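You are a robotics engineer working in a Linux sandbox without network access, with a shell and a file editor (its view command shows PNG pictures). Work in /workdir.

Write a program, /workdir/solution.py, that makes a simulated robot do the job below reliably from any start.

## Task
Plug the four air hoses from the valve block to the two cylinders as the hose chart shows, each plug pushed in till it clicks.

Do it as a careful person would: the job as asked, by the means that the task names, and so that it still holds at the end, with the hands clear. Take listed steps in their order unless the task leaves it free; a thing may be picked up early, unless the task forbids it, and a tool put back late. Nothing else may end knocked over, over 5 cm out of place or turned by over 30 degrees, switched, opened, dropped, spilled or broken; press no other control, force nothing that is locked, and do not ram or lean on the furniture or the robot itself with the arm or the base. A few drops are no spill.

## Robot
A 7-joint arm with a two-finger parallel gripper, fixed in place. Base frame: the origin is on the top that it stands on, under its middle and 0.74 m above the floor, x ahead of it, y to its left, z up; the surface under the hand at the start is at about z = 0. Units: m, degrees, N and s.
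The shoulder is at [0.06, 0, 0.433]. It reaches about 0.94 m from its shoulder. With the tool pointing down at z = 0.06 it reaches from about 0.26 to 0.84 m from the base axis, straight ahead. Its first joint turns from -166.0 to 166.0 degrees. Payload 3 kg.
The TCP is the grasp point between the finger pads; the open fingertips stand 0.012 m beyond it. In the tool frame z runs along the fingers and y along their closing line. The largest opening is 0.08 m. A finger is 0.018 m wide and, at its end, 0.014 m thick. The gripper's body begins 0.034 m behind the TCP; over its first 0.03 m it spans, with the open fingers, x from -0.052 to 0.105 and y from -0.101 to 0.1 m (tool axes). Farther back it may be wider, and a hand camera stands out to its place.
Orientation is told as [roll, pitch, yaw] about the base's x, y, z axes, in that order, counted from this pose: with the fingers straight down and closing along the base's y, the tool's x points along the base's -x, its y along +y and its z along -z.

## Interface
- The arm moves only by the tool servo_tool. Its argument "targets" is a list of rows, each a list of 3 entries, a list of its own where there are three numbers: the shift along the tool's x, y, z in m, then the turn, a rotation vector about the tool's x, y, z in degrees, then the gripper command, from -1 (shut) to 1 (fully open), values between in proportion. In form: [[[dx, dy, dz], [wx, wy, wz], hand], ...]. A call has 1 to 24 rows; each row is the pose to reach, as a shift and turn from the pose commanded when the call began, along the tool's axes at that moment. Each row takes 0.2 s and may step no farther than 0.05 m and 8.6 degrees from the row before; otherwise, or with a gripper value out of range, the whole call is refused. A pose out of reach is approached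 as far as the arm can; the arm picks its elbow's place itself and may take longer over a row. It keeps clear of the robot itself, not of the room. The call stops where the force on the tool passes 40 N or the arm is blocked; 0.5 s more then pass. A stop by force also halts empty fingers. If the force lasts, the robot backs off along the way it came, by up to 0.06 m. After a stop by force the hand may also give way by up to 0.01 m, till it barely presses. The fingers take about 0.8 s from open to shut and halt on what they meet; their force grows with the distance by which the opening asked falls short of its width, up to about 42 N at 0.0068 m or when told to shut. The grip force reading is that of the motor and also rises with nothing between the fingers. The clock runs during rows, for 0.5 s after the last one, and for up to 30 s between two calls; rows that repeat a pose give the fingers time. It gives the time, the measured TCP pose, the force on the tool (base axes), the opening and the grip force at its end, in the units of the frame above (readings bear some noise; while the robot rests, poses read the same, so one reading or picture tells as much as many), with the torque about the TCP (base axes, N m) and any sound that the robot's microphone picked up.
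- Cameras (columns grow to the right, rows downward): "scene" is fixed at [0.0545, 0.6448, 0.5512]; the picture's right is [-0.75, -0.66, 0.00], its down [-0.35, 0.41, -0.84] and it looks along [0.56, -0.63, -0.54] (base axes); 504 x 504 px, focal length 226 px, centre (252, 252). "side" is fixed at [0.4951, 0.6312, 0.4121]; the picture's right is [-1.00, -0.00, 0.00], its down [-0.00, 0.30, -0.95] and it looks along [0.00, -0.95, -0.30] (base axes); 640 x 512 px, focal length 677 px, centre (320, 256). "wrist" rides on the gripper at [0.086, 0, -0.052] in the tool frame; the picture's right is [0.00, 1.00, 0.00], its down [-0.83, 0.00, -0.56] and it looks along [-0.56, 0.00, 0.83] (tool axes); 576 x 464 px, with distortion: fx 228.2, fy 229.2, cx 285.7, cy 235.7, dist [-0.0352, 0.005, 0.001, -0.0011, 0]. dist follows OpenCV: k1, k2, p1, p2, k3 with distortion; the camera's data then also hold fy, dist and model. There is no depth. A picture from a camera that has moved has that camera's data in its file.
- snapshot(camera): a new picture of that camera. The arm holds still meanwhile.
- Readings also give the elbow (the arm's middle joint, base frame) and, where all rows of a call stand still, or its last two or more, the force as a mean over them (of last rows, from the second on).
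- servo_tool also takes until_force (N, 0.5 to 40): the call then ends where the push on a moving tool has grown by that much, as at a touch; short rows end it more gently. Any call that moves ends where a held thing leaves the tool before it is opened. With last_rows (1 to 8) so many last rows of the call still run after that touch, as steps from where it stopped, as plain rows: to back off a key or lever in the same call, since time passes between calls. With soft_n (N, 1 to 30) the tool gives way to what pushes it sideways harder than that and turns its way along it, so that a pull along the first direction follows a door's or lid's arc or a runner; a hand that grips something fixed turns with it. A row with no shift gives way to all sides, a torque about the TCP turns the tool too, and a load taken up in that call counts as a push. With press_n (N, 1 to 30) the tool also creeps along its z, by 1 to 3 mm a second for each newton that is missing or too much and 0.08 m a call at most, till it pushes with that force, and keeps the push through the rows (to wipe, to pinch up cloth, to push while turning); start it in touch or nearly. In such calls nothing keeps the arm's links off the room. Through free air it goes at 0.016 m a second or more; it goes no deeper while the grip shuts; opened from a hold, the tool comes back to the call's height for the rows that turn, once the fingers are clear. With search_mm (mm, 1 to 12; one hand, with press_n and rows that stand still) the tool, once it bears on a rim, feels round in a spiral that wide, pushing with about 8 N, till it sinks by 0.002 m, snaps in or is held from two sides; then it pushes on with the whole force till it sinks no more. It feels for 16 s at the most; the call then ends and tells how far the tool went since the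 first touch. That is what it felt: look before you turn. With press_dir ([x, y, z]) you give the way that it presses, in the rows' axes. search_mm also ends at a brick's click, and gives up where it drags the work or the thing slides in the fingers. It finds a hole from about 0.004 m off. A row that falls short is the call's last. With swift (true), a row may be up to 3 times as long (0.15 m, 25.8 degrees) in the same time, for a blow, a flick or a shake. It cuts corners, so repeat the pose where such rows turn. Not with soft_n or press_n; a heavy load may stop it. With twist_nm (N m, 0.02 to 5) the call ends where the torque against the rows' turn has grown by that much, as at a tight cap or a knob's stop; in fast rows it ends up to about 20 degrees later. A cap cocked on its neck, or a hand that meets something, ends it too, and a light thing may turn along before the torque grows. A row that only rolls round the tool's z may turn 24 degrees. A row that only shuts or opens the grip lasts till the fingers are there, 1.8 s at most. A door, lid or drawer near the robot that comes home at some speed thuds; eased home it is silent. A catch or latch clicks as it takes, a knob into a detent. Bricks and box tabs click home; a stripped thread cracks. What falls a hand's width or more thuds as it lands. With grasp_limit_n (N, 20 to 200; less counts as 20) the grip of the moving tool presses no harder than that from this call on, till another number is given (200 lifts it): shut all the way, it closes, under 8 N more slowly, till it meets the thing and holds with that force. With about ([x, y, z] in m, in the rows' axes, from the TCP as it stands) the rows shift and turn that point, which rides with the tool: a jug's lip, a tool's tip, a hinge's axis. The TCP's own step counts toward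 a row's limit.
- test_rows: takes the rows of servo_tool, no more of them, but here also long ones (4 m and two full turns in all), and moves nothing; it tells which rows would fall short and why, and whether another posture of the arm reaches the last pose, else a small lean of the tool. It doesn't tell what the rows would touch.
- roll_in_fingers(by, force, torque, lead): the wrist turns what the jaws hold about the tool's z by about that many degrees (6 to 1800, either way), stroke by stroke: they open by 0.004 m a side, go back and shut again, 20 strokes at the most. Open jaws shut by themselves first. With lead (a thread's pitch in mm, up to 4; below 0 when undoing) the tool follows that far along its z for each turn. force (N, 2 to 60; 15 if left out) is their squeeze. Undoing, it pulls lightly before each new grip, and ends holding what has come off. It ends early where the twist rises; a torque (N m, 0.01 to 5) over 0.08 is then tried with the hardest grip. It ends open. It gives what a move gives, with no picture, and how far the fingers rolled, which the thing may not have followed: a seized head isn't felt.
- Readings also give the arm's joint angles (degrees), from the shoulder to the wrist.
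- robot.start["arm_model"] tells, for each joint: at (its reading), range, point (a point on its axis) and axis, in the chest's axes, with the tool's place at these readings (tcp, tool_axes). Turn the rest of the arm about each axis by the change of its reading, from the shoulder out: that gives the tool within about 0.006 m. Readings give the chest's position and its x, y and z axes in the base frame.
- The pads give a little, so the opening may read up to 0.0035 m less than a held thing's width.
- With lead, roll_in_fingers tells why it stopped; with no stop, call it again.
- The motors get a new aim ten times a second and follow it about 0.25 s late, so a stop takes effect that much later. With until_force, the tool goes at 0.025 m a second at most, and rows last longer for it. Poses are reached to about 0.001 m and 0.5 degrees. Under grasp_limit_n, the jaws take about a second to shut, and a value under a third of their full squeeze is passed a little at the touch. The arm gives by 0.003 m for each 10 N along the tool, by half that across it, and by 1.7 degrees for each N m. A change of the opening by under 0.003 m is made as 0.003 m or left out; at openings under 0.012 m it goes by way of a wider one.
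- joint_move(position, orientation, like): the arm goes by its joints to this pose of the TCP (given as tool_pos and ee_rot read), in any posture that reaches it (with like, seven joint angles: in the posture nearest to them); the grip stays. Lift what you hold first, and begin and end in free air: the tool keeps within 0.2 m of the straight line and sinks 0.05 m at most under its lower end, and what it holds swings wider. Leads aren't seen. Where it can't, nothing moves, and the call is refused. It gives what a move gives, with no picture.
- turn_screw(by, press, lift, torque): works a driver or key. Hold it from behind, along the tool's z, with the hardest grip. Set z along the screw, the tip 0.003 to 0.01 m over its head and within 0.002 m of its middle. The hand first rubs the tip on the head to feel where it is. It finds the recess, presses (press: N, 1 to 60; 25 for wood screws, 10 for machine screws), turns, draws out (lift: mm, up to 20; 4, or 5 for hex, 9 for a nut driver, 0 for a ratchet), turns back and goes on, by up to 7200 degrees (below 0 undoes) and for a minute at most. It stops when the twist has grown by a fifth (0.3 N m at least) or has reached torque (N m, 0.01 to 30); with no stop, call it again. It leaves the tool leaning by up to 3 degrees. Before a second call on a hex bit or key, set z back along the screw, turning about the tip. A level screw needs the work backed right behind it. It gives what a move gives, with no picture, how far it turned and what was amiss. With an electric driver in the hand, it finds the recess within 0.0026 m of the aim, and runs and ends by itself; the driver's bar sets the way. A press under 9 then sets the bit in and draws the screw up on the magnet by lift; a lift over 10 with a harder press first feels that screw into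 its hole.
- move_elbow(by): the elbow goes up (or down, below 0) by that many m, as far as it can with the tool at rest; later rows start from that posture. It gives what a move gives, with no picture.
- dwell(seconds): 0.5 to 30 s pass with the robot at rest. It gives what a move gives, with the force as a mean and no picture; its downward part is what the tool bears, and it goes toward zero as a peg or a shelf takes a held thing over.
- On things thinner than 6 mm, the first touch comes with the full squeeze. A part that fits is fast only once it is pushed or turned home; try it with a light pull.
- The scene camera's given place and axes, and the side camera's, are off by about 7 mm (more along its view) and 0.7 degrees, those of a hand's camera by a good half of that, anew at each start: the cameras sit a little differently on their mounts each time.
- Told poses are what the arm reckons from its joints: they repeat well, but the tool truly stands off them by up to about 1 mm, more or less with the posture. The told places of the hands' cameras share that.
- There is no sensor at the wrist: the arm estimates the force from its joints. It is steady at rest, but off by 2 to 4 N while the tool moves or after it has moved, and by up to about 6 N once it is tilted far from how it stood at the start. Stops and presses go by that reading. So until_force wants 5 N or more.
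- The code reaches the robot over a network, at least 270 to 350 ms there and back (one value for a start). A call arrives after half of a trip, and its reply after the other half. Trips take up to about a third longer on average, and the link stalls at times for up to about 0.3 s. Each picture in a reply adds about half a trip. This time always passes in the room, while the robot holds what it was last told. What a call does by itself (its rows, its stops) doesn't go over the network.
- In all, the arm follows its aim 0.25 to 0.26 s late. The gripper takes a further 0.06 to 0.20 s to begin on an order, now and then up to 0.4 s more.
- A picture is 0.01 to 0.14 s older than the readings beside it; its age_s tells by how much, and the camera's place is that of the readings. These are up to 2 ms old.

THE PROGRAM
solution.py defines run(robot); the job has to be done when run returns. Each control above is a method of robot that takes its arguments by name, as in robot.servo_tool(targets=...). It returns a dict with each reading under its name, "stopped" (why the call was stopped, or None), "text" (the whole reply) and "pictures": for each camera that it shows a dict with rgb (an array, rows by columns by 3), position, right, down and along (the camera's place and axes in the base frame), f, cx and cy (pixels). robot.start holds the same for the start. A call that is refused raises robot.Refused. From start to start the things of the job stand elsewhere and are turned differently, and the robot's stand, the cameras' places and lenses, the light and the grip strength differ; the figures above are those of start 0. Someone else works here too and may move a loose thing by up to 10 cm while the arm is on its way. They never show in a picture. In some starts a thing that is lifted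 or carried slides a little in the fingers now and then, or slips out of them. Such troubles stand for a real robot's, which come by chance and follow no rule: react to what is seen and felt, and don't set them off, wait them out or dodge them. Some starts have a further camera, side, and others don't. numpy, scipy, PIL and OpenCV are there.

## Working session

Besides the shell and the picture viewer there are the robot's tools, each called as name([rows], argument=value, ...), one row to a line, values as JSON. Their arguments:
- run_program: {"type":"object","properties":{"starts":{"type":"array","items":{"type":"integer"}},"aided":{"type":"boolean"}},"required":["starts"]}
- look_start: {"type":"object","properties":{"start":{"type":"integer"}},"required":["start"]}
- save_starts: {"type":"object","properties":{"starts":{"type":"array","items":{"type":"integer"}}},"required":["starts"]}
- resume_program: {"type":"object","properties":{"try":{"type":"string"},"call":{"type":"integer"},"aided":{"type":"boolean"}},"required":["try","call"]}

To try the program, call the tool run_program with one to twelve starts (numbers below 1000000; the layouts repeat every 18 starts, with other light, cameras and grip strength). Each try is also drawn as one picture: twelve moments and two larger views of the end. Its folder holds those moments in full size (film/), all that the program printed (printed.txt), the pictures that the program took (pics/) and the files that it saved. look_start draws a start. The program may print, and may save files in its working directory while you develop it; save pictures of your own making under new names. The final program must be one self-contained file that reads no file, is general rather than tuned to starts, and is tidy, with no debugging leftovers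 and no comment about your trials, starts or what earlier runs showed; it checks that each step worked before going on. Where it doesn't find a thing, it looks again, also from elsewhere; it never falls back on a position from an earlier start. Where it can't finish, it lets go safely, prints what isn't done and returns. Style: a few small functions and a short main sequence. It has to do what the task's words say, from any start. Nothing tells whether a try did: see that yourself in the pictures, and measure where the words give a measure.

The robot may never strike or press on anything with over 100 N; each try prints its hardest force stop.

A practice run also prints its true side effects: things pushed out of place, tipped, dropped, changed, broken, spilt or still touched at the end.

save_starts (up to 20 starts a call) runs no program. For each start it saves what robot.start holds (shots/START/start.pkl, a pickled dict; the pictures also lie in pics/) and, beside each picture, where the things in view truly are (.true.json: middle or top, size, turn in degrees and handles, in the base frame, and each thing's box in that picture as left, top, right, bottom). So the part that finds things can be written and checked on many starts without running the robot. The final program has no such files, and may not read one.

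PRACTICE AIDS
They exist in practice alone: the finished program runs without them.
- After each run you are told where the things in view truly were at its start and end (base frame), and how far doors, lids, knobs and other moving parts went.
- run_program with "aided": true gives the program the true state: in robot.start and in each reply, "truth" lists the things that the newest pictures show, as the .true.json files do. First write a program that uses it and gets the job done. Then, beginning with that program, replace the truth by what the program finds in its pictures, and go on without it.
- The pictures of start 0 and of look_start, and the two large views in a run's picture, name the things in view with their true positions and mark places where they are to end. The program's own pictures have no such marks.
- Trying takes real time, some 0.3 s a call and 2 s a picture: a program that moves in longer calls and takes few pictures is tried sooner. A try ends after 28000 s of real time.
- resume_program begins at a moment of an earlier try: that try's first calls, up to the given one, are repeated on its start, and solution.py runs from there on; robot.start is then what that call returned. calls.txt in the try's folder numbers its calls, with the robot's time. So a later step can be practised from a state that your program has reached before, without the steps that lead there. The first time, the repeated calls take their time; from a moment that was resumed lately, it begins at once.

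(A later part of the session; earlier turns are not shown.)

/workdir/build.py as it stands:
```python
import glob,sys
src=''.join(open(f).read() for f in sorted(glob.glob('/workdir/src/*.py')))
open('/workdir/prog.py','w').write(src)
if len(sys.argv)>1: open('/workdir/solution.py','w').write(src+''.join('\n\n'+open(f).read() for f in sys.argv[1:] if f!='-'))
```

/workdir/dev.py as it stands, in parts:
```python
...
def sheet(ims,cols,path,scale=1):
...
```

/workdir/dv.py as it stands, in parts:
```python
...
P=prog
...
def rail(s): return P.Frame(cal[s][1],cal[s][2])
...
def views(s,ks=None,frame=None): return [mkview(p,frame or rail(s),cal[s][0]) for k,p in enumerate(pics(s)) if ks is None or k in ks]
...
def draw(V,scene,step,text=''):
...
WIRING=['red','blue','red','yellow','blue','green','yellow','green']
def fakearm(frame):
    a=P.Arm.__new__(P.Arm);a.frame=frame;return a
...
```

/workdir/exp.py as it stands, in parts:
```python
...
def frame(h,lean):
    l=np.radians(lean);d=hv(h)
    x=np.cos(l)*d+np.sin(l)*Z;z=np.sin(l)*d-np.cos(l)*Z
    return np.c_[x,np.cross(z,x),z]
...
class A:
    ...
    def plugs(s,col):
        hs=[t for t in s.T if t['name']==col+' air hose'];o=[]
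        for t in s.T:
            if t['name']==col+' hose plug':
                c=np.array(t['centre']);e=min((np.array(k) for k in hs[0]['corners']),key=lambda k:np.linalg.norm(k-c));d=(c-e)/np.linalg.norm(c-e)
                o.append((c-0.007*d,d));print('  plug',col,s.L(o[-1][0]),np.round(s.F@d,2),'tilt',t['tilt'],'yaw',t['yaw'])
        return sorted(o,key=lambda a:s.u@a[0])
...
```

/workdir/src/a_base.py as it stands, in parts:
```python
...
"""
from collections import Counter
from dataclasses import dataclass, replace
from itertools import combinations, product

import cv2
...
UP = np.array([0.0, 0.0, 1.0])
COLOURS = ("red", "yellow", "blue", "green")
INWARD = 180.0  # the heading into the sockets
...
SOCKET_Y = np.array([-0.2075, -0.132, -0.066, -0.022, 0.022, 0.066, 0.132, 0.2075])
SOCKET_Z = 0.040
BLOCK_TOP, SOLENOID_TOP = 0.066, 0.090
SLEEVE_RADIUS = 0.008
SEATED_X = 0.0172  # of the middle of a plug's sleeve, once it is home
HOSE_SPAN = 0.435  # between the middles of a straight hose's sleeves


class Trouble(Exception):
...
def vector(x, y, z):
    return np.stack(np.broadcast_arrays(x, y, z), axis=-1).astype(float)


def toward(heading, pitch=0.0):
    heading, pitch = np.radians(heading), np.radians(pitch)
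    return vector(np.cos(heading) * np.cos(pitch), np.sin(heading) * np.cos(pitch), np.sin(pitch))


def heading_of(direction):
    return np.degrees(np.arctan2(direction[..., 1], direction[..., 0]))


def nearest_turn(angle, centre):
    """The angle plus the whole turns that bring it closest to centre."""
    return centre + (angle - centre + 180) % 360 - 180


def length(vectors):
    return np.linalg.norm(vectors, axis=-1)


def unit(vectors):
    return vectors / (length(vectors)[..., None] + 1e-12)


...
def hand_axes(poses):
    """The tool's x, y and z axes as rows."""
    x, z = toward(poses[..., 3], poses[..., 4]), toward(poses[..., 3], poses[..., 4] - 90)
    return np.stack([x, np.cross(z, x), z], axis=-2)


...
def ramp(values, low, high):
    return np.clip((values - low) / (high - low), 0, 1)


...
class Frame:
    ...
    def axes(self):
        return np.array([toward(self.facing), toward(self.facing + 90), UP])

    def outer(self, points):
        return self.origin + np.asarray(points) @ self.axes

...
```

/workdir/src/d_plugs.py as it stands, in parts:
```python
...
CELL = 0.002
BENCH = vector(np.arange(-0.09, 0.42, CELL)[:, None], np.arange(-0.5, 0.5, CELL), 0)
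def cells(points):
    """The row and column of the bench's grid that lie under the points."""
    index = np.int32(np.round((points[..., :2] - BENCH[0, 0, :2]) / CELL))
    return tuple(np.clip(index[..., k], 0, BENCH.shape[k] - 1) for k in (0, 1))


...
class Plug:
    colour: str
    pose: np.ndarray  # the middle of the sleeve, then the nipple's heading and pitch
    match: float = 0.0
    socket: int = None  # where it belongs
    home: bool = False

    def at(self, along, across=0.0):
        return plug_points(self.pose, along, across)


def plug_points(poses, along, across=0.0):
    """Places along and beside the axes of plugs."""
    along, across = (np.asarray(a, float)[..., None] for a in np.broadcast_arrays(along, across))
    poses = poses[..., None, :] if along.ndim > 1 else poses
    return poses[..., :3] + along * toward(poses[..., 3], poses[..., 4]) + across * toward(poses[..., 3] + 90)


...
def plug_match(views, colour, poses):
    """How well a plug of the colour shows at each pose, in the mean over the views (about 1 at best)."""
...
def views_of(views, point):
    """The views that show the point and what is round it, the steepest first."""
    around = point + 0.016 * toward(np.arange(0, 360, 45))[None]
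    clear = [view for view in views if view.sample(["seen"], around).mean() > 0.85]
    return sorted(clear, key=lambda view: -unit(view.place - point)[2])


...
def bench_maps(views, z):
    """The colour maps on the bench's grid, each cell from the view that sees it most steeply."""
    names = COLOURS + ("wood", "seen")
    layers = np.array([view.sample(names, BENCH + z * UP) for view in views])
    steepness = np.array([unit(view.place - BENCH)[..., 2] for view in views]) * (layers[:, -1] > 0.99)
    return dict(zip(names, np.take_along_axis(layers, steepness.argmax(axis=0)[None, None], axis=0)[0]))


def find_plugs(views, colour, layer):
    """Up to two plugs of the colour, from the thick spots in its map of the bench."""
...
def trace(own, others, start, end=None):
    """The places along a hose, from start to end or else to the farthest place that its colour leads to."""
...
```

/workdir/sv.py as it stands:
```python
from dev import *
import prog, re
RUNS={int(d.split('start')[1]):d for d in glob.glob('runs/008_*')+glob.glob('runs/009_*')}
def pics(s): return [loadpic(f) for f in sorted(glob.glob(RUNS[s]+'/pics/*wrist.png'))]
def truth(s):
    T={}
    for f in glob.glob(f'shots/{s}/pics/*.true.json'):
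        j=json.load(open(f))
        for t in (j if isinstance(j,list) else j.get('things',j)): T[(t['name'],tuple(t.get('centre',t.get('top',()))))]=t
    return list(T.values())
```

```bash
cd /workdir && cp -r src src_v1 && python3 - <<'EOF'
p='src/a_base.py';s=open(p).read()
s=s.replace("""from collections import Counter
from dataclasses import dataclass, replace
from itertools import combinations, product
""","""from dataclasses import dataclass, replace
from itertools import combinations, permutations, product
""")
open(p,'w').write(s)
p='src/d_plugs.py';s=open(p).read()
s=s.replace("""    home: bool = False
""","""    home: bool = False
""")
open(p,'w').write(s)
EOF
cat > src/e_scene.py <<'EOF'


@dataclass(eq=False)
class Hose:
    ends: list        # its two plugs, the left one first; a plug that isn't seen has no match
    line: np.ndarray  # its way from the left plug to the right one
    under: set        # the colours of the hoses that cross over it

    @property
    def loose(self):
        return [plug for plug in self.ends if not plug.home]

    def other(self, plug):
        return self.ends[plug is self.ends[0]]


def seated_pose(socket):
    return np.array([SEATED_X, SOCKET_Y[socket], SOCKET_Z, INWARD, 0])


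def seen_home(views, colour, socket):
    """Do the views show a plug of the colour all the way in the socket?"""
    gaps = np.arange(-0.004, 0.02, 0.001)
    poses = seated_pose(socket) + gaps[:, None] * [1, 0, 0, 0, 0]
    match = plug_match(views_of(views, poses[0, :3]) or views, colour, poses)
    return match.max() > 0.5 and gaps[match.argmax()] < 0.006


def find_hose(views, maps, colour, sockets, clicked):
    """The hose of a colour, with a socket for each plug so that it makes a plain loop; None if it isn't seen."""
    own = maps[colour] * (BENCH[..., 0] > 0.002)
    if np.sum(own > 0.6) < 30:
        return None
    others = np.max([maps[name] for name in COLOURS if name != colour], axis=0)
    ends = [Plug(colour, seated_pose(socket), 1.0, socket, True) for socket in sockets if socket in clicked]
    if len(ends) < 2:
        ends += [plug for plug in find_plugs(views, colour, maps[colour])
                 if all(length(plug.at(0) - end.at(0)) > 0.015 for end in ends)][:2 - len(ends)]
    while len(ends) < 2:
        thickest = BENCH.reshape(-1, 3)[cv2.blur(own, (5, 5)).argmax()]
        line = trace(own, others, ends[0].at(-0.02) if ends else thickest)
        ends.append(Plug(colour, np.array([*line[-1], heading_of(line[-1] - line[-8:][0]), 0])))
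    if not ends[0].home:
        ends.sort(key=lambda plug: plug.pose[1])
    elif ends[0].socket != sockets[0]:
        ends.reverse()
    for plug, socket, side in zip(ends, sockets, (90, -90)):
        plug.socket, plug.pose[3] = socket, nearest_turn(plug.pose[3], INWARD + side)
    line = trace(own, others, ends[0].at(-0.02), ends[1].at(-0.02))
    hidden = own[cells(line)] < 0.35
    return Hose(ends, line, {name for name in COLOURS if np.sum(hidden & (maps[name][cells(line)] > 0.6)) > 1})


def distance_to(mask):
    return cv2.distanceTransform(np.uint8(~mask), cv2.DIST_L2, 5) * CELL


def room_round(colour, layer, plugs):
    """For each cell of the bench, how far it is from the hose and the plugs of the colour."""
    def stroke(plug, back, front, width, value):
        rows, columns = cells(plug.at([back, front]))
        cv2.line(taken, *zip(columns.tolist(), rows.tolist()), value, int(width / CELL))

    taken = np.uint8(layer > 0.5)
    for plug in plugs if colour == "yellow" else ():
        stroke(plug, 0.012, 0.028, 0.026, 0)  # brass looks yellow too
    for plug in plugs:
        if plug.colour == colour and plug.match:
            stroke(plug, -0.008, 0.012, 0.014, 1)
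            stroke(plug, 0.012, 0.031, 0.006, 1)
    return distance_to((taken > 0) & (BENCH[..., 0] > 0.002))


class Scene:
    """The hoses as they lie, the plugs that have clicked and are still home, and the free room on the bench."""

    def __init__(self, views, wiring, clicked):
        self.seated = {socket for socket in clicked if seen_home(views, wiring[socket], socket)}
        maps = bench_maps(views, 0.006)
        hoses = {colour: find_hose(views, maps, colour, [k for k in range(8) if wiring[k] == colour], self.seated)
                 for colour in COLOURS}
        self.hoses = {colour: hose for colour, hose in hoses.items() if hose}
        self.plugs = [plug for hose in self.hoses.values() for plug in hose.ends]
        self.room = {colour: room_round(colour, maps[colour], self.plugs) for colour in self.hoses}
        bench = cv2.blur(sum(maps[name] for name in COLOURS + ("wood",)), (11, 11)) > 0.35
        self.from_edge = distance_to(~bench & (BENCH[..., 0] > 0.1))
EOF
cat > src/f_plan.py <<'EOF'


# ---------------------------------------------------------------- ways to take hold

@dataclass(frozen=True)
class Grasp:
    kind: str          # by the sleeve's "sides", by the plug's "ends", or by the "hose" behind it
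    turn: float        # the hand's heading less the plug's
    lean: float
    along: float       # the TCP lies this far ahead of the sleeve's middle,
    above: float       # this far above it
    back: float        # and this far back against the hand's heading
    opening: float
    widths: tuple      # between which the jaws stop on a good hold
    squeeze: float

    def hand(self, plugs):
        """The hand's poses for plugs at these poses."""
        heading = plugs[..., 3] + self.turn
        place = plug_points(plugs, self.along) + self.above * UP - self.back * toward(heading)
        lean = np.clip(self.lean + plugs[..., 4] * np.cos(np.radians(self.turn)), 0, 35)
        return np.concatenate([place, heading[..., None], lean[..., None]], axis=-1)

    def footprint(self, plugs):
        """The places on the bench that have to be free of other things."""
        if self.kind == "ends":
            return plug_points(plugs, np.arange(-0.03, 0.036, 0.005))
        half = self.opening / 2 + 0.012
        along, across = np.meshgrid([-0.008, 0, 0.008], np.linspace(-half, half, 11))
        return plug_points(plugs, self.along + along.ravel(), across.ravel())


FORWARD = Grasp("sides", 0, 15, -0.002, 0.0072, 0, 0.026, (0.0145, 0.0195), 200)
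BY_ENDS = Grasp("ends", 90, 30, 0.0035, 0.0143, 0.0083, 0.046, (0.026, 0.034), 20)
BY_HOSE = Grasp("hose", 0, 5, 0, 0.0098, 0, 0.02, (0.002, 0.009), 20)
PLUG_GRASPS = ([replace(FORWARD, turn=turn) for turn in (0, 180, -180)]
               + [replace(BY_ENDS, turn=turn) for turn in (90, -90, 270, -270)]
               + [replace(BY_ENDS, turn=turn, lean=35, above=0.0118, back=0.0119) for turn in (90, -90)])


def hand_outline(opening):
    """Points on the hand's low edges, in the tool's axes."""
    half, sides = opening / 2, (-1, 1)
    fingers = [(x, side * (half + y), z) for x, side in product((-0.009, 0.009), sides)
               for y, z in ((0, 0.012), (0.014, 0.012), (0.018, -0.005), (0.026, -0.02))]
    body = [(side * x, y, z) for side, y in product(sides, np.linspace(-0.1, 0.1, 11))
            for x, z in ((0.02, -0.034), (0.032, -0.055))]
    boxes = [(x, y, z) for y in (-0.02, 0, 0.02)
             for x, z in ((-0.052, -0.042), (0.066, -0.048), (0.09, -0.031), (0.105, -0.05))]
    return np.array(fingers + body + boxes)


def clearance(frame, hands, opening, sockets):
    """How far the hand stays from the rail, what is behind it, the plugs in the sockets and the robot's stand."""
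    def gap(points, mid_x, mid_y, depth, width, top):
        x, y, z = np.moveaxis(np.float32(points), -1, 0)
        return np.maximum(np.maximum(abs(x - mid_x) - depth, abs(y - mid_y) - width), z - top).min(axis=-1)

    points = hands[..., None, :3] + hand_outline(opening) @ hand_axes(hands)
    boxes = [(-0.0345, 0, 0.0375, 0.35, 0.015), (-0.03, 0, 0.031, 0.325, BLOCK_TOP),
             (-0.032, 0, 0.018, 0.08, SOLENOID_TOP), (-0.585, 0, 0.5, 0.5, 0.3)]
    boxes += [(0.025, SOCKET_Y[socket], 0.025, 0.009, SOCKET_Z + 0.009) for socket in sockets]
    return np.min([gap(points, *box) for box in boxes] + [gap(frame.outer(points), *STAND)], axis=0)


def from_loop(points, hose):
    """How far the points lie outside the loop that the hose makes once it is plugged in."""
    left, right = (SOCKET_Y[plug.socket] for plug in hose.ends)
    return np.hypot(np.maximum(points[..., 0] - 0.125, 0), points[..., 1] - (left + right) / 2) - (right - left) / 2


def towed(plug, places):
    """The poses in which a plug ends up when the hose's other plug is taken to the places."""
    away = (plug.at(0) - places[..., :3]) * [1, 1, 0]
    pull = np.maximum(length(away) - HOSE_SPAN, 0)[..., None]
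    trailing = vector(SLEEVE_RADIUS, nearest_turn(heading_of(away), plug.pose[3]), 0)
    return np.concatenate([(plug.at(0) - unit(away) * pull)[..., :2],
                           plug.pose[2:] + ramp(pull, 0, 0.06) * (trailing - plug.pose[2:])], axis=-1)


# ---------------------------------------------------------------- choosing the next step

@dataclass
class Step:
    cost: float
    plug: Plug
    grasp: Grasp
    held: np.ndarray         # the pose of what the fingers close on: the plug, or a place on its hose
    goal: np.ndarray = None  # where that is to be laid down; None to plug it in


class Planner:
    """Chooses between plugging in a plug and moving one to where it can be taken from behind, ready to go in.

    A cost of 1 is about as bad as one more step. An order is a tuple of the colours still to be plugged in.
    """
    STUCK, NO = 3.0, 100.0
    PLACES = np.array(list(product(np.arange(0.09, 0.28, 0.015), np.arange(-0.3, 0.41, 0.025), [SLEEVE_RADIUS])))

    def __init__(self, arm, scene, history):
        self.arm, self.scene, self.history = arm, scene, history
        self.loops = tuple(colour for colour, hose in scene.hoses.items() if not hose.loose)
        self.known = {}

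    def fenced(self, plug, poses, earlier):
        """Would the plug lie inside a loop that is far from its socket, so that its hose gets threaded through?"""
        loops = [self.scene.hoses[colour] for colour in self.loops + earlier]
        return np.any([(from_loop(poses, hose) < 0) & (from_loop(seated_pose(plug.socket), hose) > 0.05)
                       for hose in loops] + [poses[..., 0] * 0], axis=0)

    def hold_cost(self, plug, grasp, poses, earlier=(), margin=0.001):
        """For the hand to get at the plug or its hose at the poses, once the earlier hoses are plugged in."""
        scene, hands, feet = self.scene, grasp.hand(poses), grasp.footprint(poses)
        sockets = scene.seated | {end.socket for colour in earlier for end in scene.hoses[colour].ends}
        strain, gap = self.arm.strain(hands), clearance(self.arm.frame, hands, grasp.opening, sockets)
        room = np.min([abs(from_loop(feet, hose)) - 0.012 if colour in earlier else scene.room[colour][cells(feet)]
                       for colour, hose in scene.hoses.items() if colour != plug.colour] + [feet[..., 0] * 0 + 1], axis=0)
        tried = sum(length(poses[..., :2] - step.held[:2]) < 0.02 for step in self.history
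                    if step.plug.socket == plug.socket and step.grasp.kind == grasp.kind)
        return (self.NO * ((strain > 1) | (gap < 0.0015)) + 0.6 * strain ** 2 + 0.3 * ramp(gap, 0.01, 0.003)
                + 2 * (room.min(axis=-1) < 0.001) + 3 * (room < margin).mean(axis=-1) + 0.45 * tried
                + 0.3 * (grasp.kind == "ends") + self.NO * (abs(poses[..., 4]) > (45 if grasp.kind == "sides" else 20))
                + 1.5 * self.fenced(plug, poses, earlier))

    def trouble(self, plug, poses, earlier, meanwhile=()):
        """The extra steps for a plug at the poses: none if it is ready after the earlier hoses, else a move."""
        ready = self.hold_cost(plug, FORWARD, poses, earlier) + (abs(poses[..., 4]) > 20) * 1.5
        move = 1.2 + np.min([self.hold_cost(plug, grasp, poses, meanwhile) for grasp in PLUG_GRASPS], axis=0)
        unseen = (plug.match == 0) & (length(poses[..., :2] - plug.pose[:2]) < 0.06)
        return np.minimum(np.minimum(ready, move) + self.NO * unseen, self.STUCK)

    def trouble_now(self, plug, earlier, meanwhile=()):
        key = (plug, frozenset(earlier), meanwhile)
        if key not in self.known:
            self.known[key] = 0 if plug.home else self.trouble(plug, plug.pose, earlier, meanwhile)
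        return self.known[key]

    def ready(self, plug):
        return self.trouble_now(plug, ()) < 1.2

    def work(self, order):
        """What an order costs: moves, hoses taken from under others, and a begun hose left waiting."""
        return sum(sum(self.trouble_now(plug, order[:k]) for plug in hose.ends)
                   + 0.6 * len(hose.under & set(order[k:])) + k * (3 * (len(hose.loose) == 1) - hose.line[:, 0].mean())
                   for k, hose in enumerate(map(self.scene.hoses.get, order)))

    def resting_places(self, plug, order, towing):
        """Poses where the plug could be laid, and what each adds to the trouble that its hose makes."""
        scene, hose = self.scene, self.scene.hoses[plug.colour]
        other, earlier = hose.other(plug), order[:order.index(plug.colour)]
        side, turns = 1 if plug is hose.ends[0] else -1, np.arange(30, 151, 15)
        trailing, way = towed(other, self.PLACES), self.PLACES - plug.at(0)
        chord = (self.PLACES - trailing[:, :3]) * [1, 1, 0]
        cost = 1.5 * length(way) + self.NO * (length(way) < 0.025)
        cost += 1.5 * np.any([from_loop(plug.at(0) + share * way, scene.hoses[colour]) < -0.01 for colour in self.loops
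                              for share in (0.3, 0.5, 0.7)] + [cost * 0], axis=0)
        for near in scene.plugs:
            if near.colour != plug.colour and not near.home:
                along = np.clip(np.sum((near.at(0) - trailing[:, :3]) * unit(chord), axis=1), 0, length(chord))
                beside = length((trailing[:, :3] + along[:, None] * unit(chord) - near.at(0))[:, :2])
                cost += (0.8 if near.colour in earlier else 0.3) * ramp(beside, 0.04, 0.02)
        if other.home:
            cost += self.NO * (length(chord) > HOSE_SPAN - 0.04) + 6 * np.maximum(0.3 - length(chord), 0)
            bent = abs(turns - 75) / 150
        else:
            gain = self.trouble_now(other, earlier, earlier[:1]) - self.trouble(other, trailing, earlier, earlier[:1])
            cost += 6 * (HOSE_SPAN - length(chord)) - gain + self.NO * (towing & (gain < 0.5))
            bent = abs(nearest_turn(INWARD + side * turns - heading_of(chord)[:, None], 0)) / 60
        poses = np.array([(*place, INWARD + side * turn, 0) for place in self.PLACES for turn in turns])
        cost = (cost[:, None] + bent).ravel()
        cost += 4 * ramp(scene.from_edge[cells(plug_points(poses, [-0.04, 0, 0.03]))].min(axis=1), 0.05, 0.0) ** 2
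        poses, cost = poses[np.argsort(cost)[:1500]], np.sort(cost)[:1500]
        cost += self.hold_cost(plug, FORWARD, poses, earlier, 0.01) + self.hold_cost(plug, FORWARD, poses, (), 0.01) / 3
        cost += ramp(clearance(self.arm.frame, FORWARD.hand(poses), FORWARD.opening, range(8)), 0.015, 0)
        best = np.argsort(cost)[:300]
        return poses[best], cost[best] - self.trouble_now(plug, earlier, earlier[:1])

    def holds(self, plug):
        """The best ways to take hold of a plug or its hose: (cost, grasp, the held thing's pose, the plug's lead)."""
        hose = self.scene.hoses[plug.colour]
        found = [(self.hold_cost(plug, grasp, plug.pose), grasp, plug.pose, 0) for grasp in PLUG_GRASPS if plug.match]
        line = hose.line if plug is hose.ends[0] else hose.line[::-1]
        for k, turn in product(range(8, min(len(line) - 30, 80), 4), (0, 180, -180)):
            grasp, lead = replace(BY_HOSE, turn=turn), 0.02 + 1.1 * CELL * k
            heading = nearest_turn(heading_of(line[k - 5] - line[k + 5]), plug.pose[3])
            pose = np.array([*line[k, :2], 0.003, heading, 0])
            found.append((self.hold_cost(plug, grasp, pose) + 1 + 8 * lead, grasp, pose, lead))
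        return sorted(found, key=lambda hold: hold[0])[:6]

    def moves(self, plug, order):
        """The steps that would get a plug into a better place: moving it, or towing it by the other plug."""
        for mover in self.scene.hoses[plug.colour].loose:
            poses, costs = self.resting_places(mover, order, mover is not plug)
            for cost, grasp, held, lead in self.holds(mover):
                goals = np.column_stack([plug_points(poses, -lead), poses[:, 3:]])
                goals[:, 2] = held[2] if lead else SLEEVE_RADIUS
                total = cost + costs + self.hold_cost(mover, grasp, goals) / 3
                yield Step(total.min(), mover, grasp, held, goals[total.argmin()])

    def insertion(self, plug):
        """The step that plugs it in, rated by how it leaves the hose's other plug."""
        other, socket = self.scene.hoses[plug.colour].other(plug), seated_pose(plug.socket)
        slack = np.maximum(HOSE_SPAN - length(other.at(0) - socket[:3]), 0)
        cost = 0 if other.home else self.trouble(other, towed(other, socket), ()) + 10 * slack
        return Step(cost, plug, FORWARD, plug.pose)

    def next_step(self):
        """Plugs in the first hose of the best order, once its plugs are ready and it won't shut in any other."""
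        orders = sorted(permutations(set(self.scene.hoses) - set(self.loops)), key=self.work)
        last_resorts = []
        for order in {order[0]: None for order in orders if order}:
            order = next(candidate for candidate in orders if candidate[0] == order)
            hose = self.scene.hoses[order[0]]
            awkward = [plug for plug in hose.loose if not self.ready(plug)]
            shut_in = [plug for k, colour in enumerate(order) for plug in self.scene.hoses[colour].loose
                       if k and len(hose.loose) == 2 and self.trouble_now(plug, order[:k], order[:1]) > 2.5]
            moves = sorted((step for plug in awkward + shut_in for step in self.moves(plug, order)), key=lambda s: s.cost)
            insertions = sorted((self.insertion(plug) for plug in hose.loose if self.ready(plug)), key=lambda s: s.cost)
            if moves and moves[0].cost < 1.5:
                return moves[0]
            if not awkward:
                return insertions[0]
            last_resorts += moves[:1] + [replace(step, cost=step.cost + 2) for step in insertions[:1]]
        return min((step for step in last_resorts if step.cost < self.NO / 4), key=lambda s: s.cost, default=None)
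EOF
python3 - <<'EOF'
p='/workdir/src/a_base.py';s=open(p).read()
s=s.replace("""HOSE_SPAN = 0.435  # between the middles of a straight hose's sleeves
""","""HOSE_SPAN = 0.435  # between the middles of a straight hose's sleeves
STAND = (-0.025, 0.04, 0.185, 0.185, 0.105)  # the robot's plate in the base frame: middle, half sides and top
""")
open(p,'w').write(s)
EOF
cat > t9.py <<'EOF'
from dv import *
import time,collections
ims=[]
for s in sorted(RUNS):
    V=views(s,(2,8,9));t=time.time();sc=P.Scene(V,WIRING,set());t1=time.time()
    pl=P.Planner(fakearm(rail(s)),sc,[]);st=pl.next_step()
    order=min(P.permutations(sc.hoses),key=pl.work)
    print(s,'%.1f %.1f'%(t1-t,time.time()-t1),' '.join(p.colour[0]+'%.1f'%pl.trouble_now(p,()) for p in sc.plugs),''.join(c[0] for c in order))
    ims.append(draw(V,sc,st,str(s)+' '+''.join(c[0] for c in order)))
sheet(ims[:9],3,'v/a.png');sheet(ims[9:],3,'v/b.png')
EOF
python3 build.py && python3 t9.py
```

```text
1 1.8 0.8 r0.1 r1.5 y0.0 y0.0 b0.0 b0.0 g2.0 g3.0 gybr
2 1.7 1.4 r1.7 r0.0 y3.0 y1.5 b3.0 b1.5 g1.5 g1.5 gyrb
3 1.6 1.1 r1.2 r0.0 y0.0 y1.5 b0.3 b0.0 g1.5 g3.0 gyrb
4 1.7 0.6 r1.8 r0.0 y0.1 y1.5 b0.4 b2.4 g0.0 g1.5 yrbg
5 1.8 1.4 r1.5 r3.0 y0.1 y0.0 b0.0 b3.0 g3.0 g1.6 gryb
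6 1.8 0.6 r0.0 r0.0 y1.5 y3.0 b0.0 b0.0 g0.0 g1.5 bygr
7 1.7 1.1 r1.5 r3.0 y1.5 y3.0 b0.0 b0.0 g3.0 g0.0 gybr
8 1.8 1.4 r3.0 r0.0 y1.5 y1.5 b0.0 b0.0 g1.5 g3.0 rgyb
9 1.8 1.2 r0.0 r3.0 y1.7 y1.5 b0.0 b0.0 g1.6 g0.0 gyrb
10 1.8 0.6 r0.0 r0.0 y1.5 y1.5 b0.0 b0.0 g0.4 g1.5 gyrb
11 1.9 1.4 r3.0 r1.5 y3.0 y1.6 b0.0 b0.0 g3.0 g1.5 ybrg
12 1.7 0.7 r3.0 r1.5 y1.5 y1.5 b0.0 b0.3 g0.0 g1.5 bryg
13 1.8 0.9 r0.0 r0.0 y1.6 y1.5 b0.0 b3.0 g3.0 g1.5 bgyr
14 1.8 0.9 r2.0 r0.0 y1.5 y0.0 b0.0 b0.0 g1.8 g1.5 rgyb
15 1.7 1.1 r3.0 r0.0 y0.3 y1.5 b0.0 b0.0 g1.5 g0.0 ygrb
16 1.8 1.8 r3.0 r1.5 y3.0 y1.2 b0.0 b1.2 g3.0 g1.6 ygrb
17 1.7 0.9 r1.5 r0.0 y3.0 y1.5 b0.0 b0.0 g3.0 g0.0 gyrb
19 1.8 0.8 r0.1 r1.5 y0.0 y0.0 b0.0 b0.0 g2.0 g1.8 gybr
```

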